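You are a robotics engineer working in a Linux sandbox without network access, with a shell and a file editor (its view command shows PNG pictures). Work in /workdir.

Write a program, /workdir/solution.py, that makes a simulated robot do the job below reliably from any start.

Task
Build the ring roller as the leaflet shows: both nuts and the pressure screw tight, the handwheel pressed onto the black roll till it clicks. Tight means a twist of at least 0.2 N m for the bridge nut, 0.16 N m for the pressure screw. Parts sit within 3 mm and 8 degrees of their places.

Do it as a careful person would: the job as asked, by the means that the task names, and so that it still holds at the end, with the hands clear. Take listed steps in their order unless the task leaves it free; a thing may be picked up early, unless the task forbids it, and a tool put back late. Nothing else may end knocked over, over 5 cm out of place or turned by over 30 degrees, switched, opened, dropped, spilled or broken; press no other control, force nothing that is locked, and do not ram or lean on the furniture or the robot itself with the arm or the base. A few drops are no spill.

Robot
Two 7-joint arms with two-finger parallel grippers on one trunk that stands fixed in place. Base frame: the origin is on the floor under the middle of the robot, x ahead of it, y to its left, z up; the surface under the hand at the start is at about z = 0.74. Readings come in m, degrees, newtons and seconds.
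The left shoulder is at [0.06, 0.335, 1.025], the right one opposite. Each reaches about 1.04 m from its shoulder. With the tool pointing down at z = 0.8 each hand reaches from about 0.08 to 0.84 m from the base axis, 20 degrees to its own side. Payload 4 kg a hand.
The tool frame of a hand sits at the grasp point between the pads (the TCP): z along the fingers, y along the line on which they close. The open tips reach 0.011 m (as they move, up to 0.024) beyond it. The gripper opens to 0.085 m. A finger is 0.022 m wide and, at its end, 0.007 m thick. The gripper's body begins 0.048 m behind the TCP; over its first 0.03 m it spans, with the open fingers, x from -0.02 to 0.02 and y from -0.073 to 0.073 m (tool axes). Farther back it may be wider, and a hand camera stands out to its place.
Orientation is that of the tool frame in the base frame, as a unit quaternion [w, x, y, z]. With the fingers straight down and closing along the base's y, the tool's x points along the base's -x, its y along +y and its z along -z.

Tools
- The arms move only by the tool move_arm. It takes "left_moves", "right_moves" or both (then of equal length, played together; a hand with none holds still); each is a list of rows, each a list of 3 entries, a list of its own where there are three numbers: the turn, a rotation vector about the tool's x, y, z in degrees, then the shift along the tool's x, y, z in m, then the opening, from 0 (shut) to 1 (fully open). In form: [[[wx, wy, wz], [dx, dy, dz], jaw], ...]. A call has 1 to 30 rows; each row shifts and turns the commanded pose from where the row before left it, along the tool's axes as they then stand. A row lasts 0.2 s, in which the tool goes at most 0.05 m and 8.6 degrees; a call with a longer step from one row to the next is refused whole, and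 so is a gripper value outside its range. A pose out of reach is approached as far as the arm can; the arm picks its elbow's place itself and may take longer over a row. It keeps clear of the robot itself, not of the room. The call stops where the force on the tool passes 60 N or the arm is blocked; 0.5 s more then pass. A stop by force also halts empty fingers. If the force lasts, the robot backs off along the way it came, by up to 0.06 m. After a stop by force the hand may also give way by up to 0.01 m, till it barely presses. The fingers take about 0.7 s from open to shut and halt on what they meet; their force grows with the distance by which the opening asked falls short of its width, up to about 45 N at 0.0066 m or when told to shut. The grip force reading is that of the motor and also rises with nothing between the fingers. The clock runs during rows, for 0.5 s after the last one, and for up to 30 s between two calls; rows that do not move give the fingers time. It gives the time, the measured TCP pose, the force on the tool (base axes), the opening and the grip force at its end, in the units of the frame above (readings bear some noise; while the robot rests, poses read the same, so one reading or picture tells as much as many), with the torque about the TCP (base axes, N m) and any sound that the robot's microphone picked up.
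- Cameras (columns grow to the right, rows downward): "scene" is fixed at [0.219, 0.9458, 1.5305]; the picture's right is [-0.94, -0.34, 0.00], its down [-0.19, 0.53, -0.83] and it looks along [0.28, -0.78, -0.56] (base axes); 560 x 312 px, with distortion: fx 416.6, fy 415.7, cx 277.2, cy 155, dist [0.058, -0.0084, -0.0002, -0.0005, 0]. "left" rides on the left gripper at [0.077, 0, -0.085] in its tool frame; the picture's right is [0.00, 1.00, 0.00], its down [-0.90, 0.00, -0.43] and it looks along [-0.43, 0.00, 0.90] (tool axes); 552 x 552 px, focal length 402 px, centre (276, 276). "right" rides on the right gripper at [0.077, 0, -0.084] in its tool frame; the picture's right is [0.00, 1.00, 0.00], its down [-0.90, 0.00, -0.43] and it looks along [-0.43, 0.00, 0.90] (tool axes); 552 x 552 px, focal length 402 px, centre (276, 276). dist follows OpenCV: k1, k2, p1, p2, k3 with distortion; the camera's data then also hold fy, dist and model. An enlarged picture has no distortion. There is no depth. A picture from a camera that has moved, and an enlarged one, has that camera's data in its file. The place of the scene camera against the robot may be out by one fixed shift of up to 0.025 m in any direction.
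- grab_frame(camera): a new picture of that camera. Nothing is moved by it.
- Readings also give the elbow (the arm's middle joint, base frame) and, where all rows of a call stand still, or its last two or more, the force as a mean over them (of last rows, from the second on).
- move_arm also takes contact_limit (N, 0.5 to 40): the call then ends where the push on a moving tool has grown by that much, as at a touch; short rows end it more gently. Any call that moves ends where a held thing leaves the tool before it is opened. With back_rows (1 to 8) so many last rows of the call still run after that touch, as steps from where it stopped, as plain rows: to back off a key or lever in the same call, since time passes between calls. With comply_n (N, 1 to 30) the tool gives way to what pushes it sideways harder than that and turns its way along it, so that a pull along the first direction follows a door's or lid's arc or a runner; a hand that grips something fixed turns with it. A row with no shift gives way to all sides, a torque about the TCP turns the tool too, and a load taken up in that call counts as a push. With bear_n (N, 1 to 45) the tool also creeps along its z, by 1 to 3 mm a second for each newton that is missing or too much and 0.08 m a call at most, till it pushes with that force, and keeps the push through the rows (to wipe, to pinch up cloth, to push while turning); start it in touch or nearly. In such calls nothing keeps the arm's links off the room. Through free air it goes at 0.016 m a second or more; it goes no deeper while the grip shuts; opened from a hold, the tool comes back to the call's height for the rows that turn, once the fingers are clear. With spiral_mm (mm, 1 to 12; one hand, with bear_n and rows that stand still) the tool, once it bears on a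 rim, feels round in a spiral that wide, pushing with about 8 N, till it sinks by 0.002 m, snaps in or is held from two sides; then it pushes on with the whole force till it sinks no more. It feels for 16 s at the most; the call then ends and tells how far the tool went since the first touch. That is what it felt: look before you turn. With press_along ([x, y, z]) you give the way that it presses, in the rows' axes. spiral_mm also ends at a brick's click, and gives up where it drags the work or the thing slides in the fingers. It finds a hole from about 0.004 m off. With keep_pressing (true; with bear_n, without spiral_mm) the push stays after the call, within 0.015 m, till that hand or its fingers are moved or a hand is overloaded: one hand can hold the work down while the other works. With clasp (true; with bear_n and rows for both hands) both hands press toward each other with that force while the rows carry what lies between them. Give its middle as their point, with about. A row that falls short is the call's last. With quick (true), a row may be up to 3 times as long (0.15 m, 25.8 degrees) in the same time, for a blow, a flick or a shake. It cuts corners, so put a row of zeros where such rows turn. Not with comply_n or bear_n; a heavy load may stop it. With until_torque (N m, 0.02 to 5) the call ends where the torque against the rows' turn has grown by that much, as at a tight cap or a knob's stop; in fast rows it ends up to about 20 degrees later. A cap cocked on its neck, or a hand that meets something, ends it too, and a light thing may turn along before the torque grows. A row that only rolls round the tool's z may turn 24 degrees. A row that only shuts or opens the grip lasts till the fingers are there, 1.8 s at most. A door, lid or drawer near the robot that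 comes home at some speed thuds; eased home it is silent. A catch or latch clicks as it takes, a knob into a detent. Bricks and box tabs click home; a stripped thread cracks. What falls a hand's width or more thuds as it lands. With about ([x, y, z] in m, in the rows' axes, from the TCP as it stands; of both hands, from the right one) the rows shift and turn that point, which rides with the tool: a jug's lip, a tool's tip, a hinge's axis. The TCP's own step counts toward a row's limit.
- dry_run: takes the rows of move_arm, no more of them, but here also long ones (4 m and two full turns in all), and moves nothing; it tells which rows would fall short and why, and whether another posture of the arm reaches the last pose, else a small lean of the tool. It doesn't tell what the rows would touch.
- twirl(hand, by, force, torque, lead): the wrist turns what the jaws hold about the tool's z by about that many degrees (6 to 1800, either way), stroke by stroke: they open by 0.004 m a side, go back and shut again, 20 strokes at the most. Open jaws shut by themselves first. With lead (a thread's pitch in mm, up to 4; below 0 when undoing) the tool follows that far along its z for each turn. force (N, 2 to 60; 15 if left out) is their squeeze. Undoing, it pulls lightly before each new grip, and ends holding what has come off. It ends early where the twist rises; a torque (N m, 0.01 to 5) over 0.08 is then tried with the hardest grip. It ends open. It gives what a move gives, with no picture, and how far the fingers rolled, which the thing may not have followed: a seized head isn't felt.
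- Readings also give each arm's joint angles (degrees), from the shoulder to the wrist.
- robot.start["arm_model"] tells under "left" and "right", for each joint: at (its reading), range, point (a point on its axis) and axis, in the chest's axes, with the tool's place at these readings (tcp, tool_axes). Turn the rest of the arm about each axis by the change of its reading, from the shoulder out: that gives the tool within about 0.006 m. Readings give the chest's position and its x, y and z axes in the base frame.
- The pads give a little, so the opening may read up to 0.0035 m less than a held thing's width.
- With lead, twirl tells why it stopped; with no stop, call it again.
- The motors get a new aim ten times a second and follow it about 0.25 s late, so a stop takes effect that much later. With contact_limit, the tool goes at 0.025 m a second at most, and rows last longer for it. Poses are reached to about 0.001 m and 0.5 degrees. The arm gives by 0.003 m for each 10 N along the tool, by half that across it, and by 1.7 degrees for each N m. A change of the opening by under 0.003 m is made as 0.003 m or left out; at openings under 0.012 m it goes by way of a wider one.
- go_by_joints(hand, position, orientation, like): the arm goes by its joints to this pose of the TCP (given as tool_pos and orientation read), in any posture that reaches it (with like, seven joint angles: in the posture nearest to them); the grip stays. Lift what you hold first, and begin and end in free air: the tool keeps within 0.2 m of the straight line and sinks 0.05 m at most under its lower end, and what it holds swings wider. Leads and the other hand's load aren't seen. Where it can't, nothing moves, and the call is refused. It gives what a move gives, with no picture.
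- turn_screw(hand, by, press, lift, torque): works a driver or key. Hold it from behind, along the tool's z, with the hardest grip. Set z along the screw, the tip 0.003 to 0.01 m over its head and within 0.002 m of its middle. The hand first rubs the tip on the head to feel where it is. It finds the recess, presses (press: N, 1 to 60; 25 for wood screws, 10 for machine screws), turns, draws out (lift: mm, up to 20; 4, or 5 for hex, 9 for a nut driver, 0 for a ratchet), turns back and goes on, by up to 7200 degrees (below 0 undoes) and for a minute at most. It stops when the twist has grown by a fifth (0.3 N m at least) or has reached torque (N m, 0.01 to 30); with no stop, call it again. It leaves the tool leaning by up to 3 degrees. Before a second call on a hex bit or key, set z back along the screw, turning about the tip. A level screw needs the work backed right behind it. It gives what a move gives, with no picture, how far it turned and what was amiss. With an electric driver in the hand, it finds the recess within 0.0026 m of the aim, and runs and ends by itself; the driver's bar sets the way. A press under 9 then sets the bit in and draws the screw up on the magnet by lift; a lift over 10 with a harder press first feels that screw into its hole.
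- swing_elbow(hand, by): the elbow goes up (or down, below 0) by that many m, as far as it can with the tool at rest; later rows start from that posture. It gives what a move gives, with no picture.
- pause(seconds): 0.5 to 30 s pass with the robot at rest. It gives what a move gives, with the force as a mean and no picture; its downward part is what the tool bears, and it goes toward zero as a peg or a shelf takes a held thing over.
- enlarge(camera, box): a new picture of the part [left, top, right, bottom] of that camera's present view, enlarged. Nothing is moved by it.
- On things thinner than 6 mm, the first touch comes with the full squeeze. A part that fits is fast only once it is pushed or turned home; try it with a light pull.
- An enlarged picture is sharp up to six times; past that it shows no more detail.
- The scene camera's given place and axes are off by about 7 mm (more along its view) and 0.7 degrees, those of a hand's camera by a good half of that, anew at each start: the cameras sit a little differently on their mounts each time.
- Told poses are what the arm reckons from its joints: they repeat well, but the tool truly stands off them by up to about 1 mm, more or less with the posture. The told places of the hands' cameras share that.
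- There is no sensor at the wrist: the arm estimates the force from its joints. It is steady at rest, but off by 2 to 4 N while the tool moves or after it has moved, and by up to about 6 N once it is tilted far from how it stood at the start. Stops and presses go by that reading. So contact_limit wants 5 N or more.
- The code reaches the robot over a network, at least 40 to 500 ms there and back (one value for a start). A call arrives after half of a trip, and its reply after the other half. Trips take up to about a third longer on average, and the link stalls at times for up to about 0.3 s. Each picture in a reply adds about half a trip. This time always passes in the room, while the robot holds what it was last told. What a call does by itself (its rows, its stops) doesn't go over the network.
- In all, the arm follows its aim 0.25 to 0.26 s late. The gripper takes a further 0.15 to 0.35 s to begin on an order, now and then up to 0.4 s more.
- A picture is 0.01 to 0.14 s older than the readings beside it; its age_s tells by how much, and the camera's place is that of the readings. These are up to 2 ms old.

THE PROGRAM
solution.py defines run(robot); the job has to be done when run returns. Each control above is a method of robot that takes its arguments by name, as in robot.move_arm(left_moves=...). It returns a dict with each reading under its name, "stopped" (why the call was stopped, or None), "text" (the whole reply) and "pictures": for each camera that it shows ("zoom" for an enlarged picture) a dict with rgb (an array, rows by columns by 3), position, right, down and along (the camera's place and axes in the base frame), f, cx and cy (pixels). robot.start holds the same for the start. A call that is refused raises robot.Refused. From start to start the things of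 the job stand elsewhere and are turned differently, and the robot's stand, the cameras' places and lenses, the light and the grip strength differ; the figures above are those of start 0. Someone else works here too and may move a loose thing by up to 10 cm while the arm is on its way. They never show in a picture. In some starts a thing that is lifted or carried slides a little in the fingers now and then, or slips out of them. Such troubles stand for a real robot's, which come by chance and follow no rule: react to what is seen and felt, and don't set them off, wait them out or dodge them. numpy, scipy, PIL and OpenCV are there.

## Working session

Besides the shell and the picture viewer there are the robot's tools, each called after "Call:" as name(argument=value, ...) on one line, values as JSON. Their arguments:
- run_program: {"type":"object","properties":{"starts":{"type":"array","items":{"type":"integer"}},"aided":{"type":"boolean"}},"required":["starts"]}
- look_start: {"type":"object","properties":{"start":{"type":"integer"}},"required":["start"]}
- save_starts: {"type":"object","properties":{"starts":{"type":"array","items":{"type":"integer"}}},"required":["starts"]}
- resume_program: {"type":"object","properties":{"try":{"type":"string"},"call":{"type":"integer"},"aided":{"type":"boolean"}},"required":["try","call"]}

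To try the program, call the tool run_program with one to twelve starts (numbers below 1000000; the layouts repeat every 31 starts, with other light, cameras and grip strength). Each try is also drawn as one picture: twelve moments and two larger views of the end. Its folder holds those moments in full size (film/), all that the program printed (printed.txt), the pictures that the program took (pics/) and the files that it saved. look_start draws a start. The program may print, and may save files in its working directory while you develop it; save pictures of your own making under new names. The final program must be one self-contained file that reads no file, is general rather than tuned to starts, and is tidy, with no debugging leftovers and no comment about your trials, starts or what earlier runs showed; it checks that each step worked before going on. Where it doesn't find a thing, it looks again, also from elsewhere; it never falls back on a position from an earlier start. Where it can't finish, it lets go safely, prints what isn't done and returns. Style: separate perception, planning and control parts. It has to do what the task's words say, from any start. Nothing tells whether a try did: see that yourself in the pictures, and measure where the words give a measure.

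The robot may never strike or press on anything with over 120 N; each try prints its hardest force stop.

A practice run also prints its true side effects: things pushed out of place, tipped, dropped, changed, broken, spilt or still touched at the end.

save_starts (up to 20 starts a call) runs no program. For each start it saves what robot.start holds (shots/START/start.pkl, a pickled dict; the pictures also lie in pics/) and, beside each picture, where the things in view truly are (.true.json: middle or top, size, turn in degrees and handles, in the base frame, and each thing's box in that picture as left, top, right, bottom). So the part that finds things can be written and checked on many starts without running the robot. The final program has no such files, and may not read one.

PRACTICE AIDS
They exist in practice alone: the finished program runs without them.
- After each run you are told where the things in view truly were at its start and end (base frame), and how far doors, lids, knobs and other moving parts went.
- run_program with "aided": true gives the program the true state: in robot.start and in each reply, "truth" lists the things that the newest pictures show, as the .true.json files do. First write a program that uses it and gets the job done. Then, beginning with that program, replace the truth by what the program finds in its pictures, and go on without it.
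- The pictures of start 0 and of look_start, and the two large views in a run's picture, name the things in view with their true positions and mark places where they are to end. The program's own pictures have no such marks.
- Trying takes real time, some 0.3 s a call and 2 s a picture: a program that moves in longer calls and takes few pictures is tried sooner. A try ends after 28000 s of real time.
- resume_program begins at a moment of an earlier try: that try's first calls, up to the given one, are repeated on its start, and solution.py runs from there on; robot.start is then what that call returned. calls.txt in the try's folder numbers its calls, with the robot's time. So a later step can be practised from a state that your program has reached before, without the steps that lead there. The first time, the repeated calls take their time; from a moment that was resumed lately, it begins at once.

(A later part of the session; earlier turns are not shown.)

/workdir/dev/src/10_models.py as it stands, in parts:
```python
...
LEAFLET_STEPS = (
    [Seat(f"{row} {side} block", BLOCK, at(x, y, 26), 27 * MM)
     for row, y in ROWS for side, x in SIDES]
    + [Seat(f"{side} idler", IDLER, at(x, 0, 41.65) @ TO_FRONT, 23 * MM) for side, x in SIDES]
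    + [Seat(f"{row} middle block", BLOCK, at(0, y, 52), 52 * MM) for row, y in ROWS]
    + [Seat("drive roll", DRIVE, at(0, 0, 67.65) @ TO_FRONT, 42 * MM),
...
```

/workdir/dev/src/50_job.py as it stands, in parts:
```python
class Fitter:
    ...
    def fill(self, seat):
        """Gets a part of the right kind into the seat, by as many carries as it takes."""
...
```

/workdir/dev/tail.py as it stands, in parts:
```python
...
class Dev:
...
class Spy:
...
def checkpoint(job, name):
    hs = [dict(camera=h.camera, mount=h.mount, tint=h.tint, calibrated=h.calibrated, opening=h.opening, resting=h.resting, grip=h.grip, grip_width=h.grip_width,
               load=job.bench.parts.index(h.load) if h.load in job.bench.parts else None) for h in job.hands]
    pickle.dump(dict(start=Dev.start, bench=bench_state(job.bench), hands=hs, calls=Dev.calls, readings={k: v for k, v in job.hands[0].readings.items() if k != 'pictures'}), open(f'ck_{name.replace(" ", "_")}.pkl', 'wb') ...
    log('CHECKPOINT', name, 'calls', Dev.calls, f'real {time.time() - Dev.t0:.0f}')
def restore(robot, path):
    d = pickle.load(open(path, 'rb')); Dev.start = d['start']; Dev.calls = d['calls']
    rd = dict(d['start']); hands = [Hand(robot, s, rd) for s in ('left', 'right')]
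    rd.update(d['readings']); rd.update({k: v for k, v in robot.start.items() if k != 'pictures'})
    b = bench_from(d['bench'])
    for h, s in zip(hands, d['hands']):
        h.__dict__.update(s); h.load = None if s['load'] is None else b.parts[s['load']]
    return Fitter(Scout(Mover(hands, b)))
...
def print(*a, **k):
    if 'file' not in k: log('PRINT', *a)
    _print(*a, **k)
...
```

```bash
cd /workdir && cat dev/src/40_hand.py dev/src/50_job.py; cat dev/tail.py dev/main_survey.py dev/lib.py dev/build.sh
```

```text
# ======================================================================================
# Control
# ======================================================================================


class Setback(Exception):
    """A move did not go as planned; the job looks again and tries anew."""


class Hand:
    """One arm with its gripper and camera. readings is shared with the other hand."""

    def __init__(self, robot, side, readings):
        self.robot, self.side, self.readings = robot, side, readings
        chest = pose_of(np.transpose(readings["chest axes"]), readings["chest position"])
        self.arm = Arm(readings["arm_model"][side], chest)
        self.lens = View(readings["pictures"][side])
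        self.camera = inverse(self.pose) @ self.lens.told
        self.mount, self.tint, self.calibrated = np.eye(4), np.zeros(2), False
        self.opening, self.resting = FULL_OPENING, False
        self.load, self.grip, self.grip_width = None, None, 0.0

    def reading(self, name):
        return np.array(self.readings[f"{self.side}_{name}"], float)

    @property
    def pose(self):
        rotation = Rotation.from_quat(np.roll(self.reading("orientation"), -1)).as_matrix()
        return pose_of(rotation, self.reading("tool_pos"))

    @property
    def width(self):
        return float(self.reading("width"))

    @property
    def joints(self):
        return np.radians(self.reading("joint angles"))

    def call(self, control, **arguments):
        try:
            reply = getattr(self.robot, control)(**arguments)
        except self.robot.Refused as refusal:
            raise Setback(f"{control} was refused: {refusal}") from refusal
        self.readings.update(reply)
        return reply

    def follow(self, poses, openings=None, **options):
        """Moves through the poses, one a row. Gives the last reply."""
        openings = openings or [self.opening] * len(poses)
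        for first in range(0, len(poses), 30):
            rows, last = [], self.pose
            for pose, self.opening in zip(poses[first:first + 30], openings[first:]):
                step, last = inverse(last) @ pose, pose
                rows.append([np.round(np.degrees(vector_of(step)), 4).tolist(),
                             np.round(step[:3, 3], 6).tolist(),
                             float(np.clip(self.opening / FULL_OPENING, 0, 1))])
            reply = self.call("move_arm", **{f"{self.side}_moves": rows}, **options)
            self.resting = False
            self.check_load(reply)
            if reply["stopped"]:
                break
        return reply

    def check_load(self, reply):
        if self.load and (self.width < self.grip_width - 6 * MM or "left the" in str(reply["stopped"])):
            raise Setback(f"the {self.load.kind.name} slipped out of the fingers")

    def go(self, goal, step=0.04, **options):
        return self.follow(straight(self.pose, goal, step), **options)

    def lift(self, height):
        return self.go(moved(self.pose, height * Z))

    def set_opening(self, opening):
        return self.follow([self.pose], [opening])

    def view(self, around=None):
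        """A picture; enlarged to show the points around, if there are any."""
        if around is None:
            view = View(self.call("grab_frame", camera=self.side)["pictures"][self.side])
        else:
            self.lens.camera = self.pose @ self.camera @ self.mount
            pixels, size = self.lens.project(around), int(self.lens.size.min())
            side = int(np.clip(np.ptp(pixels, axis=0).max(), size / 6, size))
            corner = np.clip((pixels.min(0) + pixels.max(0) - side) / 2, 0, size - side).astype(int)
            view = View(self.call("enlarge", camera=self.side,
                                  box=[*corner.tolist(), *(corner + side).tolist()])["pictures"]["zoom"])
        return self.prepare(view)

    def prepare(self, view):
        """Tells a view of this camera how the camera sits, and that the hand is in its way."""
        view.camera, view.tint = view.told @ self.mount, self.tint
        view.blockers = [(fingers(int(round(min(self.width, FULL_OPENING) / MM))), self.pose),
                         (PALM, self.pose)]
        return view


class Mover:
    """Moves the hands over the bench, one at a time, clear of everything on it."""

    def __init__(self, hands, bench):
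        self.hands, self.bench = hands, bench

    def other(self, hand):
        return self.hands[hand is self.hands[0]]

    def travel(self, hand, goal, opening=None):
        self.rest(self.other(hand))
        if not self._reach(hand, [goal], opening):
            raise Setback(f"the {hand.side} arm has no clear way")

    def rest(self, hand):
        if not hand.resting:
            hand.resting = self._reach(hand, resting_places(hand.arm, self.other(hand).arm, self.bench))

    def _reach(self, hand, goals, opening=None):
        """Goes to the first of the goals to which there is a way."""
        opening = hand.opening if opening is None else opening
        terrain, other = Terrain(self.bench, [hand.load]), self.other(hand)
        points = [whole_hand(max(opening, hand.width))]
        if hand.load:
            points.append(apply(hand.grip, skin(hand.load.kind.shape, 7 * MM)))
        for attempt in range(2):
            for goal in goals:
                path = plan_path(hand.arm, hand.joints, hand.pose, goal, np.vstack(points), terrain,
                                 other.arm.skeleton(other.joints))
                if path:
                    wait = len(path) // 3
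                    reply = hand.follow(path, [hand.opening] * wait + [opening] * (len(path) - wait))
                    if reply["stopped"] or distance(hand.pose, goal) > 0.02:
                        raise Setback(f"the {hand.side} arm fell short: {reply['stopped']}")
                    return True
            if attempt == 0:
                hand.call("swing_elbow", hand=hand.side, by=0.25)
        return False


class Scout:
    """Looks for things with the hands' cameras, and keeps the bench up to date."""

    def __init__(self, mover):
        self.mover, self.hands, self.bench = mover, mover.hands, mover.bench

    def aim(self, target, ranges, towards=-Z, hands=None, unlike=()):
        """Brings a camera to bear on a target, with the hand turned unlike the given poses."""
        terrain, options = Terrain(self.bench), []
        for hand in hands or self.hands:
            tools, costs = viewpoints(hand.arm, hand.pose, target, ranges, towards, terrain)
            for pose in unlike:
                costs += 12 * np.exp(np.sum(tools[:, :3, :3] * pose[:3, :3], (1, 2)) - 3)
                costs += 3 * np.exp(8 * (tools[:, :3, 2] @ pose[:3, 2] - 1))
            options += [(costs[k] + 2 * hand.resting, hand, tools[k]) for k in np.argsort(costs)[:4]]
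        for _, hand, tool in sorted(options, key=lambda option: option[0]):
            if not unlike:
                self.calibrate(hand)
            try:
                self.mover.travel(hand, tool, FULL_OPENING)
                return hand
            except Setback:
                continue
        return None

    def calibrate(self, hand):
        """Finds how a hand's camera sits, the first time that it is needed."""
        if hand.calibrated:
            return
        origin, views, poses = self.bench.origin, [], [np.zeros((4, 4))]
        first = not self.mover.other(hand).calibrated
        for _ in range(8):
            if not self.aim(apply(origin, (0, 0, 0.04)), (0.3, 0.37, 0.45),
                            apply(origin, (0, 0.4, -1)) - origin[:3, 3], [hand], poses):
                break
            poses.append(hand.pose)
            view = hand.view(apply(origin, FRAME.shape.corners * 1.3) if views else None)
            if not views:
                hand.tint = view.tint = board_tint(view, origin)
                contrast, rough = find_frame(view, origin[2, 3])
                if first and contrast > SURE:
                    origin = rough
            seen, score = fit_pose(FRAME.shape, origin, [view], WIDE_SEARCH, give=(3, 0.012))
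            if score > LIKELY:
                origin = origin if views else seen
                views.append(view)
            if len(views) == 4:
                hand.mount, pose = calibrate(views, origin)
                hand.calibrated = True
                if first:
                    self.bench.origin = moved(swing(pose[:3, 2], Z) @ pose_of(pose[:3, :3]), pose[:3, 3])
                return
        raise Setback(f"the {hand.side} camera did not get a good look at the frame")

    def find_leaflet(self):
        for aside in (0, 0.5, -0.5):
            origin = self.bench.origin
            hand = self.aim(apply(origin, (0, 0.17, 0.02)), (0.45, 0.55), origin[:3, :3] @ (aside, 1, -1.2))
            if hand:
                pose, score = find_leaflet(hand.view(), self.bench)
                if score > LIKELY:
                    self.bench.leaflet = pose
                    return

    def search(self, near):
        """Looks over the bench, outward from a point, till every part is accounted for."""
        bench = self.bench
        grid = itertools.product(*(np.arange(low + 0.015, high, 0.03) for low, high in WORK_SPAN.T))
        cells = np.array([bench.floor(apply(bench.origin, (x, y, 0))) + 0.012 * Z for x, y in grid])
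        cells = cells[LEAFLET.gap(apply(inverse(bench.leaflet), cells)) > 0.005]
        for towards in ((0, 0.1, -1), (0.6, 0.5, -1), (-0.6, 0.3, -1)):
            unseen, last = cells, near
            while bench.missing() and len(unseen):
                crowd = (cdist(unseen, unseen) < 0.14).sum(1) / 60
                last = unseen[np.argmax(crowd - np.linalg.norm(unseen - last, axis=1)
                                        - np.linalg.norm(unseen - near, axis=1))]
                unseen = unseen[np.linalg.norm(unseen - last, axis=1) > 0.07]
                hand = self.aim(last, (0.36, 0.3, 0.45), bench.origin[:3, :3] @ towards)
                if hand:
                    view = hand.view()
                    self.take_stock(hand, view)
                    unseen = unseen[~in_free_view(view, unseen)]

    def take_stock(self, hand, view):
        """Forgets the loose parts that are gone from a view, and notes those new in it."""
        bench = self.bench
        bench.parts = [part for part in bench.parts if part.seat or not is_gone(view, bench, part)]
        for colour, point, radius in strange_patches(view, bench):
            if in_free_view(view, point[None])[0] and any(kind.colour == colour for kind in bench.missing()):
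                self.identify(hand.view(point + (radius + 0.014) * np.vstack([np.eye(3), -np.eye(3)])),
                              colour, point, radius)

    def identify(self, view, colour, point, radius):
        """Notes the parts that make up a patch of colour."""
        bench, kinds = self.bench, [kind for kind in LOOSE_KINDS if kind.colour == colour]
        for _ in range(3):
            merit, kind, pose = recognise(view, bench, kinds, point, radius)
            if merit < (LIKELY if kind in bench.missing() else SURE):
                return
            if kind not in bench.missing():
                loose = [part for part in bench.parts if part.kind is kind and not part.seat]
                if not loose:
                    return
                bench.parts.remove(min(loose, key=lambda part: distance(part.pose, pose)))
            bench.parts.append(Part(kind, pose))
            rest = [patch for patch in strange_patches(view, bench, [colour])
                    if np.linalg.norm(patch[1] - point) < radius]
            if not rest:
                return
            _, point, radius = rest[0]


def find_bench(robot, hands):
    """Finds the frame roughly, bringing the hands closer together if no camera shows it."""
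    level = TABLE_HEIGHT - TABLE_LEVEL
    views = [View(robot.start["pictures"]["scene"])]
    views += [hand.prepare(View(robot.start["pictures"][hand.side])) for hand in hands]
    for attempt in range(6):
        found = [find_frame(view, level) for view in views]
        contrast, pose = max(found[1:] if max(found[1][0], found[2][0]) > SURE else found,
                             key=lambda result: result[0])
        if contrast > SURE:
            return Bench(pose)
        hand, other = hands[attempt % 2], hands[1 - attempt % 2]
        towards = (other.pose[:3, 3] - hand.pose[:3, 3]) * (1, 1, 0)
        step = unit(towards) * np.clip(np.linalg.norm(towards) - 0.35, 0, 0.16)
        hand.go(moved(hand.pose, step + 0.04 * Z))
        views = [View(hand.call("grab_frame", camera="scene")["pictures"]["scene"])]
        views += [each.view() for each in hands]
    raise Setback("the frame is nowhere to be seen")


class Fitter:
    """Picks parts up and puts them in their places."""

    def __init__(self, scout):
        self.scout, self.mover, self.hands, self.bench = scout, scout.mover, scout.hands, scout.bench

    def pick(self, hand, part, leg):
        """Looks at the part from close by, and takes it if it still lies as planned."""
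        planned, terrain = part.pose, Terrain(self.bench, [part])
        opening = terrain.opening_for(leg.tool, leg.width)
        self.scout.calibrate(hand)
        self.mover.travel(hand, leg.tool @ shift(z=-LOOK_BACK), max(opening, 0.05))
        merit, pose = locate(hand.view(surroundings(part, 0.012)), self.bench, part)
        if merit < LIKELY:
            self.bench.parts.remove(part)
            raise Setback(f"the {part.kind.name} is no longer there")
        part.pose = pose
        tool = pose @ inverse(planned) @ leg.tool
        if distance(tool, leg.tool) > 6 * MM or angle_apart(tool, leg.tool) > 7:
            raise Setback(f"the {part.kind.name} lies differently")
        tool = moved(tool, Z * next((rise for rise in np.arange(0, 2.1, 0.5) * MM
                                     if terrain.fits_hand(moved(tool, rise * Z), leg.width)[0]), 0))
        hand.opening = opening
        hand.go(tool @ shift(z=-0.028), step=0.015)
        hand.go(tool @ shift(z=-0.008), step=0.01, contact_limit=10)
        hand.go(tool, contact_limit=8)
        if distance(hand.pose, tool) > 3 * MM:
            raise Setback(f"the fingers met something beside the {part.kind.name}")
        hand.set_opening(0.0)
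        if not -5 * MM < hand.width - leg.width < 3 * MM:
            hand.set_opening(opening)
            raise Setback(f"the fingers did not shut on the {part.kind.name} as planned")
        grip = inverse(hand.pose) @ part.pose
        aimed = inverse(tool) @ part.pose
        hand.load, hand.grip_width = part, hand.width
        hand.grip = moved(aimed, (grip - aimed)[:3, 3] * (1, 0, 1))
        hand.go(moved(hand.pose, 0.025 * Z), step=0.015)

    def sight(self, hand, host, host_pose, spot):
        """Measures how the load sits in the fingers, and gives the pose of the thing that is
        to take it, both from one picture."""
        part = hand.load
        part.pose = hand.pose @ hand.grip
        around = surroundings(part, 0.005)
        if host:
            around = np.vstack([around, spot + box((-0.035, 0.035), (-0.035, 0.035), [0])])
        view = hand.view(around)
        merit, part.pose = locate_in_hand(view, part, hand.pose)
        if merit < LIKELY:
            raise Setback(f"the {part.kind.name} can't be made out in the fingers")
        hand.grip = inverse(hand.pose) @ part.pose
        if not host:
            return None
        score, pose = locate_host(view, self.bench, host, host_pose)
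        if score < LIKELY:
            raise Setback(f"the {host.name} can't be made out")
        return pose

    def put_down(self, hand, target):
        """Sets the load down on the board or in a cradle."""
        part = hand.load
        self.mover.travel(hand, moved(target, 0.03 * Z) @ inverse(hand.grip))
        self.sight(hand, None, None, None)
        tool = target @ inverse(hand.grip)
        hand.go(moved(tool, 6 * MM * Z), step=0.015)
        hand.go(moved(tool, -1.5 * MM * Z), step=0.003, contact_limit=5)
        self.let_go(hand, 0.03)
        part.pose = target

    def let_go(self, hand, rise):
        part, hand.load = hand.load, None
        part.pose = hand.pose @ hand.grip
        hand.set_opening(Terrain(self.bench, [part]).opening_for(hand.pose, hand.grip_width + MM))
        hand.go(moved(hand.pose, rise * Z), step=0.02)

    def line_up(self, hand, tool, way):
        """Creeps along the way up to the tool pose, taking out what the arm is off by."""
        for left in (3, 1.5, 0, 0, 0):
            hand.go(moved(tool, -way * left * MM))
            miss = (hand.pose @ hand.grip - tool @ hand.grip)[:3, 3]
            if left == 0 and np.linalg.norm(np.cross(miss, way)) < 0.3 * MM:
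                return

    def insert(self, hand, seat, target):
        """Brings the load into its seat, or to the start of its thread. Gives its pose when home."""
        part, host = hand.load, self.bench.host(seat)
        place, way = inverse(host) @ target, host[:3, :3] @ seat.way
        goal = seat.depth - 2.5 * MM if seat.pitch or seat.kind is WHEEL else 0.0
        self.mover.travel(hand, moved(target, -way * (seat.depth + 0.01)) @ inverse(hand.grip))
        for attempt in range(5):
            target = self.sight(hand, seat.host, host, target[:3, 3] - way * seat.depth) @ place
            tool = target @ inverse(hand.grip)
            self.line_up(hand, moved(tool, -way * (seat.depth + 2 * MM)), way)
            hand.go(moved(tool, way * (MM - goal)), step=0.004, contact_limit=7)
            short = (tool - hand.pose)[:3, 3] @ way
            if short < goal + 1.2 * MM:
                return target
            hand.go(moved(hand.pose, -way * (seat.depth + 0.008 - short)), step=0.015)
        raise Setback(f"the {part.kind.name} does not go in")

    def carry(self, part, leg):
        hand, seat = self.hands[leg.arm], leg.goal.seat
        target = leg.end @ inverse(leg.tool) @ part.pose
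        self.pick(hand, part, leg)
        if seat is None:
            self.put_down(hand, target)
            return
        target = self.insert(hand, seat, target)
        if seat.pitch:
            self.screw_home(hand, seat, target)
        elif seat.kind is WHEEL:
            self.press_home(hand, seat, target)
        self.let_go(hand, seat.depth + 0.02)
        self.confirm(hand, part, seat, target)

    def confirm(self, hand, part, seat, target):
        """Checks in a picture that a part sits in its seat."""
        part.pose = target
        view = hand.view(surroundings(part, 0.02))
        host = self.bench.host(seat)
        _, seen = locate_host(view, self.bench, seat.host, host)
        seated = seen @ seat.place @ inverse(host @ seat.place) @ target
        merit, part.pose = locate_seated(view, self.bench, part, seated)
        if merit < LIKELY or distance(part.pose, seated) > 2 * MM:
            raise Setback(f"the {part.kind.name} does not sit right")
        part.pose = host @ inverse(seen) @ seated
        part.seat = None if seat is IN_STAND else seat

    def recover(self):
        for hand in self.hands:
            if hand.load:
                raise RuntimeError("recover with load")
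            if not hand.resting:
                hand.lift(0.04)

    def fill(self, seat):
        """Gets a part of the right kind into the seat, by as many carries as it takes."""
        dislikes, near = [], self.bench.origin[:3, 3]
        for _ in range(12):
            try:
                self.scout.search(near)
                loose = [part for part in self.bench.parts if part.kind is seat.kind and not part.seat]
                legs = [(first_leg(part, seat, self.bench, [hand.arm for hand in self.hands], dislikes), part)
                        for part in loose]
                legs = [(leg, part) for leg, part in legs if leg]
                if not legs:
                    raise RuntimeError("no way")
                leg, part = min(legs, key=lambda option: option[0].cost)
                near = part.pose[:3, 3]
                self.carry(part, leg)
                if part.seat is seat:
                    return
            except Setback as setback:
                print(f"{seat.name}: {setback}")
                self.recover()
        raise RuntimeError("gave up")


# ---------------------------------------------------------------- dev harness (not in the final file)
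import pickle, time, traceback, os
np.set_printoptions(precision=2, suppress=True, linewidth=200)
KINDS = {k.name: k for k in LOOSE_KINDS + (FRAME,)}
SEATS = {s.name: s for s in LEAFLET_STEPS + [IN_STAND]}
class Dev:
    calls = 0; t = 0; t0 = time.time(); n = 0; job = None; truth = None; logf = None
def log(*a):
    if Dev.logf is None: Dev.logf = open('log.txt', 'a')
    print(f'[{Dev.calls} {Dev.t:.0f}s]', *a, file=Dev.logf, flush=True)
class Spy:
    def __init__(s, robot): s.r = robot; s.start = robot.start; s.Refused = robot.Refused
    def __getattr__(s, name):
        def f(**k):
            Dev.calls += 1
            r = getattr(s.r, name)(**k)
            Dev.t = r.get('t', Dev.t)
            if r.get('truth'): Dev.truth = r['truth']
            if 'left_tool_pos' in r:
                h = k.get('hand') or ('left' if 'left_moves' in k else 'right')
                rows = k.get(h + '_moves', [])
                extra = {a: b for a, b in r.items() if not a.startswith(('left_', 'right_', 'chest')) and a not in ('t', 'text', 'pictures', 'stopped', 'truth')}
                log('   ', name, h[0], len(rows), {a: b for a, b in k.items() if 'moves' not in a and a != 'hand'} or '', 'p', r[h + '_tool_pos'], 'F', r[h + '_contact_force'], 'T', r[h + '_wrist_torque'], 'w', r[h + '_width'], r['stopped'] or '', extra or '')
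            return r
        return f
def bench_state(b):
    return dict(origin=b.origin, leaflet=b.leaflet, parts=[(p.kind.name, p.pose, p.seat and p.seat.name) for p in b.parts])
def bench_from(d):
    b = Bench(d['origin']); b.leaflet = d['leaflet']; b.parts = [Part(KINDS[k], p, s and SEATS[s]) for k, p, s in d['parts']]; return b
def checkpoint(job, name):
    hs = [dict(camera=h.camera, mount=h.mount, tint=h.tint, calibrated=h.calibrated, opening=h.opening, resting=h.resting, grip=h.grip, grip_width=h.grip_width,
               load=job.bench.parts.index(h.load) if h.load in job.bench.parts else None) for h in job.hands]
    pickle.dump(dict(start=Dev.start, bench=bench_state(job.bench), hands=hs, calls=Dev.calls, readings={k: v for k, v in job.hands[0].readings.items() if k != 'pictures'}), open(f'ck_{name.replace(" ", "_")}.pkl', 'wb'))
    log('CHECKPOINT', name, 'calls', Dev.calls, f'real {time.time() - Dev.t0:.0f}')
def restore(robot, path):
    d = pickle.load(open(path, 'rb')); Dev.start = d['start']; Dev.calls = d['calls']
    rd = dict(d['start']); hands = [Hand(robot, s, rd) for s in ('left', 'right')]
    rd.update(d['readings']); rd.update({k: v for k, v in robot.start.items() if k != 'pictures'})
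    b = bench_from(d['bench'])
    for h, s in zip(hands, d['hands']):
        h.__dict__.update(s); h.load = None if s['load'] is None else b.parts[s['load']]
    return Fitter(Scout(Mover(hands, b)))
def local(p):
    L = inverse(Dev.job.bench.origin) @ p
    return f'{L[:3, 3] * 1000} z{L[:3, 2]} x{L[:3, 0]}'
def wrap(name, show, cls=None):
    old = getattr(cls, name) if cls else globals()[name]
    def f(*a, **k):
        t = time.time(); r = old(*a, **k)
        m = show(r, *a, **k)
        if m: log(name, m, f'({time.time() - t:.1f}s)')
        return r
    setattr(cls, name, f) if cls else globals().__setitem__(name, f)
def keep_view(v, hand, *a):
    Dev.n = Dev.calls; v.n = Dev.n
    ok, jpg = cv2.imencode('.png', v.rgb)
    pickle.dump(dict(png=jpg, f=v.f, centre=v.centre, told=v.told, camera=v.camera, tint=v.tint, tool=hand.pose, width=hand.width, side=hand.side,
                     bench=Dev.job and bench_state(Dev.job.bench), truth=Dev.truth, load=hand.load and (hand.load.kind.name, hand.grip)), open(f'v{Dev.n:04d}.pkl', 'wb'))
wrap('view', keep_view, Hand)
def vs_truth(kind, pose):
    if not Dev.truth or kind is None: return ''
    T = Dev.truth['things'] if isinstance(Dev.truth, dict) else Dev.truth
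    c = apply(pose, kind.shape.middle); t = min(T, key=lambda t: np.linalg.norm(c - t['centre']))
    return f"| truth {t['name']} d{(c - t['centre']) * 1000} tilt {angle_between(pose[:3, 2], Z):.0f}/{t['tilt']}"
wrap('recognise', lambda r, v, *a: f'v{v.n} {r[0]:.2f} ' + (f'{r[1].name} {local(r[2])} {vs_truth(r[1], r[2])}' if r[1] else ''))
wrap('locate', lambda r, v, b, p: f'v{v.n} {r[0]:.2f} {p.kind.name} moved {(r[1] - p.pose)[:3, 3] * 1000} {angle_apart(r[1], p.pose):.1f}d {vs_truth(p.kind, r[1])}')
wrap('locate_in_hand', lambda r, v, p, T: f'v{v.n} {r[0]:.2f} tool-d {T[:3, :3].T @ (apply(r[1], p.kind.shape.middle) - apply(p.pose, p.kind.shape.middle)) * 1000} {np.degrees(T[:3, :3].T @ vector_of(r[1] @ inverse(p.pose)))}')
wrap('locate_host', lambda r, v, b, k, p: f'v{v.n} {r[0]:.2f} {k.name} d {(inverse(p) @ r[1])[:3, 3] * 1000} {np.degrees(vector_of(inverse(p) @ r[1]))}')
wrap('locate_seated', lambda r, v, b, p, s: f'v{v.n} {r[0]:.2f} d {b.origin[:3, :3].T @ (r[1] - s)[:3, 3] * 1000} {angle_apart(r[1], s):.1f}d')
wrap('calibrate', lambda r, vs, p: f'mount {np.degrees(vector_of(r[0]))} {r[0][:3, 3] * 1000} frame {r[1][:3, 3] * 1000} z {r[1][:3, 2] * 57.3} yaw {np.degrees(np.arctan2(r[1][1, 0], r[1][0, 0])):.2f}')
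wrap('find_leaflet', lambda r, v, b: f'v{v.n} {r[1]:.2f} {local(r[0])}')
wrap('carry', lambda r, s, p, leg: 'done', Fitter)
_pick = Fitter.pick
def pick(s, hand, part, leg):
    log('LEG', part.kind.name, hand.side, f'cost {leg.cost:.1f} w {leg.width * 1000:.0f} from', local(part.pose), 'to', leg.goal.seat.name if leg.goal.seat else local(leg.goal.pose), f'tilts {angle_between(leg.tool[:3, 2], -Z):.0f} {angle_between(leg.end[:3, 2], -Z):.0f}')
    return _pick(s, hand, part, leg)
Fitter.pick = pick
_go = Hand.go
def go(s, goal, *a, **k):
    r = _go(s, goal, *a, **k)
    if Dev.job: log('        off', Dev.job.bench.origin[:3, :3].T @ (s.pose - goal)[:3, 3] * 1000, f'{angle_apart(s.pose, goal):.2f}d')
    return r
Hand.go = go
_print = print
def print(*a, **k):
    if 'file' not in k: log('PRINT', *a)
    _print(*a, **k)
def begin(robot):
    Dev.start = robot.start
    rd = dict(robot.start); hands = [Hand(robot, s, rd) for s in ('left', 'right')]
    Dev.job = job = Fitter(Scout(Mover(hands, find_bench(robot, hands))))
    job.scout.calibrate(min(hands, key=lambda h: np.linalg.norm(h.arm.shoulder - job.bench.origin[:3, 3])))
    job.scout.find_leaflet()
    return job
def run(robot):
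    robot = Spy(robot)
    try:
        job = begin(robot)
        job.scout.search(job.bench.origin[:3, 3])
        checkpoint(job, 'survey')
        print('missing', [k.name for k in job.bench.missing()], 't', Dev.t, 'real', round(time.time() - Dev.t0))
    except Exception:
        print(traceback.format_exc()[-900:])
import pickle,sys,time,json,glob
for f in sorted(glob.glob('/workdir/dev/src/*.py')): exec(compile(open(f).read(),f,'exec'))
from PIL import Image
np.set_printoptions(precision=4,suppress=True,linewidth=200)
_s=open('/workdir/dev/lib0.py').read(); exec(_s[_s.index('def load'):])
#!/bin/bash
# usage: build.sh [main-file]  -> solution.py = src + dev tail + main ; no argument: final file
cd /workdir
if [ -z "$1" ]; then cat dev/src/*.py > solution.py; else cat dev/src/*.py dev/tail.py "$1" > solution.py; fi
python3 -c "compile(open('solution.py').read(),'s','exec')" && wc -l solution.py
```

View /workdir/start0/pics/000_scene.png

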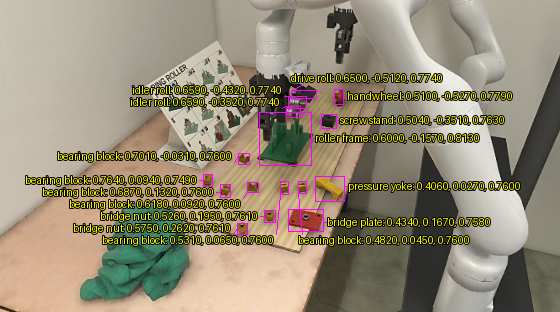

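```bash
cd /workdir && ls runs/008_start0 runs/008_start0/* | head -80; cat dev/lib0.py; cat dev/mont.py; grep -v "  move_arm" runs/008_start0/log.txt | cut -c1-200 | head -70
```

```text
runs/008_start0/calls.txt
runs/008_start0/ck_survey.pkl
runs/008_start0/film.png
runs/008_start0/log.txt
runs/008_start0/printed.txt
runs/008_start0/solution.py
runs/008_start0/v0003.pkl
runs/008_start0/v0005.pkl
runs/008_start0/v0007.pkl
runs/008_start0/v0010.pkl
runs/008_start0/v0012.pkl
runs/008_start0/v0014.pkl
runs/008_start0/v0015.pkl
runs/008_start0/v0016.pkl
runs/008_start0/v0017.pkl
runs/008_start0/v0019.pkl
runs/008_start0/v0020.pkl
runs/008_start0/v0021.pkl
runs/008_start0/v0022.pkl
runs/008_start0/v0023.pkl
runs/008_start0/v0024.pkl
runs/008_start0/v0025.pkl
runs/008_start0/v0026.pkl
runs/008_start0/v0027.pkl
runs/008_start0/v0028.pkl
runs/008_start0/v0031.pkl
runs/008_start0/v0032.pkl
runs/008_start0/v0033.pkl
runs/008_start0/v0034.pkl
runs/008_start0/v0035.pkl
runs/008_start0/v0037.pkl
runs/008_start0/v0039.pkl
runs/008_start0/v0040.pkl
runs/008_start0/v0041.pkl
runs/008_start0/v0042.pkl
runs/008_start0/v0044.pkl
runs/008_start0/v0045.pkl

runs/008_start0:
calls.txt
ck_survey.pkl
film
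film.png
log.txt
pics
printed.txt
solution.py
v0003.pkl
v0005.pkl
v0007.pkl
v0010.pkl
v0012.pkl
v0014.pkl
v0015.pkl
v0016.pkl
v0017.pkl
v0019.pkl
v0020.pkl
v0021.pkl
v0022.pkl
v0023.pkl
v0024.pkl
v0025.pkl
v0026.pkl
v0027.pkl
v0028.pkl
v0031.pkl
v0032.pkl
v0033.pkl
v0034.pkl
v0035.pkl
v0037.pkl
v0039.pkl
v0040.pkl
v0041.pkl
v0042.pkl
v0044.pkl
v0045.pkl

runs/008_start0/film:
import pickle,sys,time
for f in ['src/00_head.py','src/20_see.py','shapes0.py']: exec(open('/workdir/dev/'+f).read())
from PIL import Image
np.set_printoptions(precision=4,suppress=True,linewidth=200)
def load(n):
    p,rd,tr=pickle.load(open(n,'rb')); v=View(p); v.name=n; v.rd=rd; v.truth=tr; return v
def overlay(v,items,up=1):
    im=cv2.resize(v.rgb,None,fx=up,fy=up,interpolation=cv2.INTER_CUBIC)
    for sh,po in items:
        _,px,n=v.edges(sh,po)
        for p in px: cv2.circle(im,tuple(np.round(((p+.5)*up-.5)*8).astype(int)),8,(0,255,255),-1,cv2.LINE_AA,3)
    return im
def sheet(ims,cols,out='/workdir/dev/m1.png',rot=True):
    H=max(i.shape[0] for i in ims);W=max(i.shape[1] for i in ims)
    o=np.zeros((H*((len(ims)+cols-1)//cols),W*cols,3),np.uint8)
    for k,i in enumerate(ims): o[k//cols*H:k//cols*H+i.shape[0],k%cols*W:k%cols*W+i.shape[1]]=i[::-1,::-1] if rot else i
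    Image.fromarray(o).save(out)
import json
def true_frame(s):
    th={}
    for c in ['scene','left','right']:
        for t in json.load(open(f'/workdir/shots/{s%31}/pics/000_{c}.true.json'))['things']: th[(t['name'],tuple(t['centre']))]=t
    st=[t for t in th.values() if t['name'] in('screw stand','handwheel','roller frame')]
    off={'screw stand':(0.194,-0.097),'handwheel':(0.370,-0.089),'roller frame':(0,0)}
    t=sorted(st,key=lambda t:t['name']!='roller frame')[0]
    return shift(*t['centre'][:2],.75)@turn(Z,t['yaw'])@shift(*-np.array(off[t['name']]))
def rectify(pic,F,x=(-.9,.9),y=(-.45,.6),z=-.01,res=.0022,grid=.1):
    v=View(pic) if isinstance(pic,dict) else pic
    xs=np.arange(x[0],x[1],res); ys=np.arange(y[1],y[0],-res)
    g=np.stack(list(np.meshgrid(xs,ys))+[np.full((len(ys),len(xs)),z)],-1)
    lo=apply(inverse(v.camera)@F,g); n=lo[...,:2]/np.maximum(lo[...,2:],.01)
    if isinstance(pic,dict) and 'dist' in pic:
        r2=np.minimum((n**2).sum(-1,keepdims=True),2); n=n*(1+pic['dist'][0]*r2+pic['dist'][1]*r2*r2)
    im=cv2.remap(v.rgb,(n*v.f+v.centre).astype(np.float32),None,cv2.INTER_LINEAR)
    for a in np.arange(np.ceil(x[0]/grid)*grid,x[1],grid):
        c=int(round((a-x[0])/res)); im[::4,min(c,len(xs)-1)]=(0,0,255); cv2.putText(im,f'{a:.2f}',(c,10),0,.33,(255,0,0))
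    for a in np.arange(np.ceil(y[0]/grid)*grid,y[1],grid):
        r=int(round((y[1]-a)/res)); im[min(r,len(ys)-1),::4]=(0,0,255); cv2.putText(im,f'{a:.2f}',(0,r),0,.33,(255,0,0))
    return im
import sys,numpy as np
from PIL import Image, ImageDraw
# usage: mont.py out cols [rot] [size=N] files...
a=sys.argv[1:]; out=a.pop(0); cols=int(a.pop(0)); rot=False; size=None
if a[0]=='rot': rot=True;a.pop(0)
if a[0].startswith('size='): size=int(a.pop(0)[5:])
ims=[Image.open(f).convert('RGB') for f in a]
if rot: ims=[i.rotate(180) for i in ims]
if size: ims=[i.resize((size,int(size*i.height/i.width)),Image.LANCZOS) for i in ims]
W=max(i.width for i in ims);H=max(i.height for i in ims)
o=Image.new('RGB',(W*cols,H*((len(ims)+cols-1)//cols)))
for k,i in enumerate(ims):
    o.paste(i,(k%cols*W,k//cols*H)); d=ImageDraw.Draw(o); t='/'.join(a[k].split('/')[-2:])[:-4]
    d.rectangle([k%cols*W,k//cols*H,k%cols*W+6*len(t)+4,k//cols*H+12],fill=(0,0,0)); d.text((k%cols*W+2,k//cols*H),t,fill=(255,255,0))
o.save(out)
[10 27s] calibrate mount [ 0.73 -0.36  0.02] [ 1.8   2.54 -3.91] frame [ 599.78 -156.59  750.18] z [ 0.07  0.02 57.3 ] yaw -90.06 (0.5s)
[12 31s] find_leaflet v12 0.95 [  5.95 204.29 -10.  ] z[-0.  0.  1.] x[ 1.   -0.04  0.  ] (0.3s)
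[15 34s] recognise v15 0.80 bearing block [-126.17  100.12    0.91] z[0. 0. 1.] x[-0.25 -0.97  0.  ] | truth bearing block d[-0.97  0.48  1.09] tilt 0/0 (0.4s)
[16 34s] recognise v16 0.47 idler roll [275.3   59.83  25.21] z[-0.  1.  0.] x[ 0.  0. -1.] | truth idler roll d[0.34 0.05 1.4 ] tilt 90/90 (1.8s)
[17 34s] recognise v17 0.46 idler roll [195.16  59.74  25.71] z[ 0. -1. -0.] x[ 0.  0. -1.] | truth idler roll d[0.33 0.18 1.89] tilt 90/90 (1.8s)
[20 43s] recognise v20 0.77 yoke [-181.34 -193.49   -5.33] z[-0.06 -0.15  0.99] x[ 0.93 -0.37 -0.  ] | truth pressure yoke d[-1.61 -1.29 -1.33] tilt 9/9 (1.7s)
[21 43s] recognise v21 0.83 bearing block [-289.     86.22    0.69] z[-0. -0.  1.] x[-1. -0. -0.] | truth bearing block d[-0.71  0.32  0.87] tilt 0/0 (0.3s)
[22 43s] recognise v22 0.78 bearing block [-201.01 -117.93    1.39] z[0. 0. 1.] x[-0.91 -0.42  0.  ] | truth bearing block d[ 0.05 -0.47  1.57] tilt 0/0 (0.4s)
[23 43s] recognise v23 0.84 bearing block [-248.32  154.67   -0.21] z[-0.32  0.95  0.  ] x[-0.95 -0.32  0.  ] | truth bearing block d[0.16 0.81 0.97] tilt 90/90 (0.3s)
[24 43s] recognise v24 0.75 bearing block [-220.94  -68.99    0.62] z[ 0. -0.  1.] x[-0.86 -0.51  0.  ] | truth bearing block d[ 0.01 -0.59  0.8 ] tilt 0/0 (0.3s)
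[25 43s] recognise v25 0.81 bearing block [-248.92   18.      1.52] z[-0.  0.  1.] x[-0.2   0.98 -0.  ] | truth bearing block d[0.03 0.31 1.7 ] tilt 0/0 (0.4s)
[26 43s] recognise v26 0.80 bridge plate [-322.93 -166.86    1.55] z[0. 0. 1.] x[-1.   -0.06  0.  ] | truth bridge plate d[-0.76 -0.5   1.49] tilt 0/0 (0.2s)
[27 43s] recognise v27 0.10 pressure screw [-344.99  -70.85   58.21] z[-0.27 -0.1  -0.96] x[ 0.83  0.48 -0.29] | truth bridge nut d[ 0.42  1.22 20.11] tilt 163/0 (1.4s)
[28 43s] recognise v28 0.00  (0.7s)
[29 57s]     swing_elbow r 0 {'by': 0.25} p [0.5706, 0.0408, 1.0158] F [1.2, 0.6, -0.9] T [-0.04, 0.22, -0.13] w 0.0852  {'right hand out of reach, approached as far as the arm can': 'row 1'}
[32 59s] recognise v32 0.71 bridge nut [-418.83  -24.45   -2.4 ] z[0. 0. 1.] x[-0.  1. -0.] | truth bridge nut d[ 0.75  0.25 -2.22] tilt 0/0 (0.5s)
[33 59s] recognise v33 0.63 bridge nut [-350.25  -72.92    1.85] z[-0.05 -0.08  1.  ] x[-0.    1.    0.08] | truth bridge nut d[ 0.37 -0.71  1.99] tilt 5/0 (0.2s)
[34 59s] recognise v34 0.01 pressure screw [-539.99 -214.81   48.65] z[-0.34  0.25 -0.91] x[ 0.79 -0.45 -0.42] | truth bridge nut d[-182.38  131.29   11.99] tilt 155/0 (1.5s)
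[35 59s] recognise v35 0.00  (0.8s)
[40 72s] recognise v40 0.68 handwheel [ 371.5  -106.93   25.86] z[ 0.01  1.   -0.  ] x[ 0. -0. -1.] | truth handwheel d[-2.51 -1.21 -2.96] tilt 90/90 (0.3s)
[41 72s] recognise v41 0.57 drive roll [356.03  58.72  24.55] z[-0. -1.  0.] x[ 0. -0. -1.] | truth drive roll d[-0.84 -0.67  0.73] tilt 90/90 (1.9s)
[42 72s] recognise v42 0.47 pressure screw [342.04 100.97   5.44] z[ 0.04  1.   -0.  ] x[-0.01  0.   -1.  ] | truth pressure screw d[-0.11  0.03 -2.38] tilt 90/92 (1.3s)
[45 82s] recognise v45 0.79 screw stand [194.54 -95.31   0.78] z[ 0. -0.  1.] x[-0.  1.  0.] | truth screw stand d[ 0.28 -0.04  0.96] tilt 0/0 (0.4s)
[45 82s] CHECKPOINT survey calls 45 real 128
[45 82s] PRINT missing [] t 81.7 real 128
```

```bash
cd /workdir && cat > dev/main_res.py <<'EOF'
CK = '/workdir/runs/008_start0/ck_survey.pkl'
UPTO = 2
def run(robot):
    robot = Spy(robot)
    try:
        Dev.job = job = restore(robot, CK)
        for k, seat in enumerate(LEAFLET_STEPS[:UPTO]):
            if not any(p.seat is seat for p in job.bench.parts):
                job.fill(seat); checkpoint(job, f'{k}')
    except Exception:
        print(traceback.format_exc()[-900:])
EOF
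dev/build.sh dev/main_res.py
```

```text
1881 solution.py
```

Call:
resume_program(try="008_start0", call=45, aided=true)

```text
start 0: the program ran to its end; ended at 143 s after 36 calls; force stops 0; side effects: none; picture: runs/009_start0/film.png
truly, at the start (base frame, m): bearing block middle [0.701, -0.031, 0.76], turned 165.0 degrees; bearing block middle [0.482, 0.045, 0.76], turned 115.0 degrees; bearing block middle [0.764, 0.094, 0.749], turned 109.0 degrees; bearing block middle [0.618, 0.092, 0.76], turned 11.0 degrees; bearing block middle [0.687, 0.132, 0.76], turned -90.0 degrees; bearing block middle [0.531, 0.065, 0.76], turned 121.0 degrees; idler roll middle [0.659, -0.352, 0.774], turned -90.0 degrees; idler roll middle [0.659, -0.432, 0.774], turned -90.0 degrees; drive roll middle [0.65, -0.512, 0.774], turned -90.0 degrees; pressure yoke middle [0.406, 0.027, 0.76], turned -112.0 degrees; bridge plate middle [0.434, 0.167, 0.758], turned 93.0 degrees; bridge nut middle [0.575, 0.262, 0.761], turned 17.0 degrees; bridge nut middle [0.526, 0.195, 0.761], turned -27.0 degrees; handwheel middle [0.51, -0.527, 0.779], turned -90.0 degrees; screw stand middle [0.504, -0.351, 0.763], turned -90.0 degrees; roller frame middle [0.6, -0.157, 0.813], turned -90.0 degrees
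truly, at the end (base frame, m): bearing block middle [0.701, -0.031, 0.76], turned 165.0 degrees; bearing block middle [0.63, -0.201, 0.786], turned 90.0 degrees; bearing block middle [0.764, 0.094, 0.749], turned 109.0 degrees; bearing block middle [0.618, 0.092, 0.76], turned 11.0 degrees; bearing block middle [0.687, 0.132, 0.76], turned -90.0 degrees; bearing block middle [0.631, -0.112, 0.786], turned 90.0 degrees; idler roll middle [0.659, -0.352, 0.774], turned -90.0 degrees; idler roll middle [0.659, -0.432, 0.774], turned -90.0 degrees; pressure yoke middle [0.406, 0.027, 0.76], turned -112.0 degrees; bridge plate middle [0.434, 0.167, 0.758], turned 93.0 degrees; bridge nut middle [0.575, 0.262, 0.761], turned 17.0 degrees; bridge nut middle [0.526, 0.195, 0.761], turned -27.0 degrees; handwheel middle [0.51, -0.527, 0.779], turned -90.0 degrees; roller frame middle [0.6, -0.157, 0.813], turned -90.0 degrees; roller kitting board middle [0.575, -0.157, 0.758], turned -90.0 degrees; ring roller leaflet middle [0.9, -0.167, 0.873], turned -92.0 degrees
```

```bash
cd /workdir && cut -c1-230 runs/009_start0/log.txt; tail -5 runs/009_start0/calls.txt | cut -c1-200
```

```text
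[45 0s] LEG bearing block right cost 2.6 w 19 from [-220.94  -68.99    0.62] z[ 0. -0.  1.] x[-0.86 -0.51  0.  ] to back left block tilts 0 0
[46 90s]     move_arm r 14  p [0.5302, 0.0638, 0.8503] F [-1.4, 0.2, -1.4] T [0.11, -0.09, -0.11] w 0.0503  {"right joints allow a turn about the tool's z of": [280.0, -120.0]}
[47 90s] locate v47 0.81 bearing block moved [0.16 0.73 0.49] 0.0d | truth bearing block d[0.17 0.14 1.29] tilt 0/0 (0.2s)
[48 92s]     move_arm r 3  p [0.5304, 0.0663, 0.8072] F [0.5, -1.4, 0.7] T [0.32, 0.22, -0.1] w 0.0352  {"right joints allow a turn about the tool's z of": [280.0, -120.0]}
[48 92s]         off [-1.16 -0.77 -1.14] 0.18d
[49 94s]     move_arm r 2 {'contact_limit': 10} p [0.5303, 0.0644, 0.7876] F [0.6, 0.6, 1.2] T [0.0, 0.27, -0.21] w 0.0352  {"right joints allow a turn about the tool's z of": [280.0, -130.0]}
[49 94s]         off [ 0.74 -0.87 -0.74] 0.29d
[50 95s]     move_arm r 1 {'contact_limit': 8} p [0.5314, 0.0652, 0.7808] F [0.0, 0.4, -0.4] T [0.04, 0.14, -0.22] w 0.0352  {"right joints allow a turn about the tool's z of": [280.0, -130.0]}
[50 95s]         off [-0.06  0.23  0.46] 0.64d
[51 97s]     move_arm r 1  p [0.5316, 0.0653, 0.7813] F [0.4, 0.4, 0.3] T [0.07, 0.13, -0.2] w 0.0189  {"right joints allow a turn about the tool's z of": [280.0, -130.0]}
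[52 98s]     move_arm r 2  p [0.532, 0.0656, 0.8067] F [-1.2, -0.7, -2.8] T [0.16, -0.11, -0.17] w 0.0189  {"right joints allow a turn about the tool's z of": [280.0, -130.0]}
[52 98s]         off [-0.3  0.4  0.4] 0.00d
[53 102s]     move_arm r 14  p [0.6301, -0.113, 0.8427] F [0.9, 2.3, -0.4] T [-0.18, 0.26, -0.09] w 0.0189  {"right joints allow a turn about the tool's z of": [270.0, -140.0]}
[54 102s] locate_in_hand v54 0.84 tool-d [-0.08  0.11  0.66] [ 0.59  0.37 -0.26] (0.1s)
[54 102s] locate_host v54 0.65 frame d [0.1  0.41 0.16] [-0.19 -0.   -0.16] (0.1s)
[55 104s]     move_arm r 1  p [0.63, -0.112, 0.8378] F [0.2, 1.2, 1.3] T [-0.14, 0.17, -0.27] w 0.0189  {"right joints allow a turn about the tool's z of": [270.0, -140.0]}
[55 104s]         off [-0.78 -0.22 -1.11] 0.41d
[56 105s]     move_arm r 1  p [0.6306, -0.1133, 0.8385] F [-0.1, 1.0, 0.5] T [-0.11, 0.07, -0.04] w 0.0189  {"right joints allow a turn about the tool's z of": [270.0, -140.0]}
[56 105s]         off [0.52 0.38 1.09] 0.45d
[57 106s]     move_arm r 1  p [0.6301, -0.1135, 0.8345] F [0.4, 0.9, 1.5] T [-0.1, 0.07, -0.06] w 0.0189  {"right joints allow a turn about the tool's z of": [270.0, -140.0]}
[57 106s]         off [ 0.72 -0.12 -1.41] 0.49d
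[58 107s]     move_arm r 1  p [0.6307, -0.1125, 0.8372] F [0.2, 1.9, 1.1] T [-0.26, 0.08, -0.11] w 0.0189  {"right joints allow a turn about the tool's z of": [270.0, -140.0]}
[58 107s]         off [-0.28  0.48  1.29] 0.42d
[59 108s]     move_arm r 1  p [0.6294, -0.1132, 0.8356] F [0.1, 1.1, 1.4] T [0.03, 0.2, -0.09] w 0.0189  {"right joints allow a turn about the tool's z of": [270.0, -140.0]}
[59 108s]         off [ 0.42 -0.82 -0.31] 0.46d
[60 110s]     move_arm r 8 {'contact_limit': 7} p [0.6306, -0.1119, 0.8075] F [-0.5, 0.2, 3.7] T [0.06, 0.05, -0.19] w 0.0189  {"right joints allow a turn about the tool's z of": [270.0, -140.0]}
[60 110s]         off [-0.88  0.38  1.59] 0.27d
[61 112s]     move_arm r 1  p [0.6306, -0.1122, 0.8059] F [0.2, 0.0, 1.4] T [0.0, -0.08, -0.21] w 0.0364  {"right joints allow a turn about the tool's z of": [270.0, -140.0]}
[62 114s]     move_arm r 3  p [0.6309, -0.112, 0.8527] F [0.1, 0.7, -1.4] T [-0.07, 0.06, -0.03] w 0.0364  {"right joints allow a turn about the tool's z of": [270.0, -140.0]}
[62 114s]         off [-0.2  0.3 -0.2] 0.00d
[63 114s] locate_host v63 0.84 frame d [0.31 0.25 0.44] [-0.22  0.   -0.16] (0.1s)
[63 114s] locate_seated v63 0.85 d [-0.16 -0.04 -0.  ] 1.0d (0.0s)
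[63 114s] carry done (68.8s)
[63 114s] CHECKPOINT 0 calls 63 real 172
[63 114s] LEG bearing block right cost 2.6 w 19 from [-201.01 -117.93    1.39] z[0. 0. 1.] x[-0.91 -0.42  0.  ] to back right block tilts 0 0
[64 118s]     move_arm r 6  p [0.482, 0.0448, 0.8506] F [-0.8, 1.0, -2.0] T [0.11, -0.12, -0.19] w 0.0503  {"right joints allow a turn about the tool's z of": [280.0, -140.0]}
[65 118s] locate v65 0.81 bearing block moved [-0.14  0.67 -0.33] 0.1d | truth bearing block d[-0.09  0.2   1.25] tilt 0/0 (0.1s)
[66 120s]     move_arm r 3  p [0.4818, 0.0449, 0.808] F [0.0, -1.3, 0.9] T [0.25, -0.08, -0.08] w 0.0352  {"right joints allow a turn about the tool's z of": [290.0, -140.0]}
[66 120s]         off [ 0.3  -0.11 -0.29] 0.35d
[67 122s]     move_arm r 2 {'contact_limit': 10} p [0.4812, 0.0456, 0.7887] F [-1.0, -0.7, 2.0] T [0.2, 0.0, -0.08] w 0.0352  {"right joints allow a turn about the tool's z of": [290.0, -140.0]}
[67 122s]         off [-0.4  -0.71  0.41] 0.18d
[68 123s]     move_arm r 1 {'contact_limit': 8} p [0.4827, 0.0447, 0.7801] F [-2.3, -0.8, 1.5] T [0.28, -0.18, -0.03] w 0.0352  {"right joints allow a turn about the tool's z of": [290.0, -140.0]}
[68 123s]         off [ 0.5   0.79 -0.19] 0.14d
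[69 124s]     move_arm r 1  p [0.4823, 0.0458, 0.7803] F [-1.5, -0.6, 1.7] T [0.3, -0.15, -0.05] w 0.0189  {"right joints allow a turn about the tool's z of": [290.0, -140.0]}
[70 126s]     move_arm r 2  p [0.4831, 0.0445, 0.8049] F [0.5, 0.3, -0.3] T [0.07, 0.15, 0.0] w 0.0189  {"right joints allow a turn about the tool's z of": [290.0, -140.0]}
[70 126s]         off [ 1.3  0.8 -0.4] 0.00d
[71 130s]     move_arm r 16  p [0.6293, -0.1995, 0.8418] F [0.5, 1.3, 0.4] T [-0.08, 0.18, -0.16] w 0.0189  {"right joints allow a turn about the tool's z of": [280.0, -130.0]}
[72 130s] locate_in_hand v72 0.42 tool-d [-0.21  0.31 -0.2 ] [ 0.07  0.03 -0.36] (0.1s)
[72 130s] locate_host v72 0.83 frame d [-0.23  0.14  1.01] [-0.19  0.1  -0.15] (0.1s)
[73 132s]     move_arm r 1  p [0.6305, -0.2006, 0.8389] F [-0.6, 1.4, -0.1] T [-0.14, -0.02, -0.04] w 0.0189  {"right joints allow a turn about the tool's z of": [280.0, -130.0]}
[73 132s]         off [0.51 0.88 1.04] 0.35d
[74 133s]     move_arm r 1  p [0.629, -0.1991, 0.8364] F [-1.1, 1.2, -0.3] T [0.0, -0.12, -0.1] w 0.0189  {"right joints allow a turn about the tool's z of": [280.0, -130.0]}
[74 133s]         off [-0.99 -0.62  0.04] 0.38d
[75 134s]     move_arm r 1  p [0.6294, -0.2009, 0.8351] F [-1.2, 0.5, -0.9] T [0.05, -0.06, -0.07] w 0.0189  {"right joints allow a turn about the tool's z of": [280.0, -130.0]}
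[75 134s]         off [ 0.81 -0.22  0.24] 0.45d
[76 135s]     move_arm r 1  p [0.6303, -0.1996, 0.8346] F [-1.4, 0.8, 0.1] T [-0.01, -0.01, -0.07] w 0.0189  {"right joints allow a turn about the tool's z of": [280.0, -130.0]}
[76 135s]         off [-0.49  0.68 -0.26] 0.28d
[77 136s]     move_arm r 1  p [0.6292, -0.2003, 0.8347] F [-0.5, 0.6, -0.9] T [-0.11, -0.1, -0.12] w 0.0189  {"right joints allow a turn about the tool's z of": [280.0, -130.0]}
[77 136s]         off [ 0.21 -0.42 -0.16] 0.38d
[78 139s]     move_arm r 8 {'contact_limit': 7} p [0.6302, -0.2002, 0.8063] F [0.3, 0.8, 0.7] T [-0.05, 0.18, -0.08] w 0.0189  {"right joints allow a turn about the tool's z of": [290.0, -130.0]}
[78 139s]         off [0.11 0.58 1.44] 0.60d
[79 140s]     move_arm r 1  p [0.6302, -0.2003, 0.8051] F [0.5, 1.1, 0.3] T [-0.13, 0.28, -0.12] w 0.0313  {"right joints allow a turn about the tool's z of": [290.0, -130.0]}
[80 142s]     move_arm r 3  p [0.6297, -0.2011, 0.8528] F [1.0, 2.8, -0.2] T [-0.16, 0.28, -0.11] w 0.0313  {"right joints allow a turn about the tool's z of": [280.0, -130.0]}
[80 142s]         off [ 0.8 -0.5  0.7] 0.24d
[81 142s] locate_host v81 0.88 frame d [-0.07  0.25  0.83] [-0.15  0.14 -0.05] (0.1s)
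[81 142s] locate_seated v81 0.72 d [0.02 0.21 0.05] 0.5d (0.0s)
[81 142s] carry done (53.2s)
[81 142s] CHECKPOINT 1 calls 81 real 227
77 136.3 s move_arm
78 138.8 s move_arm
79 140.5 s move_arm
80 142.0 s move_arm
81 142.4 s enlarge
```

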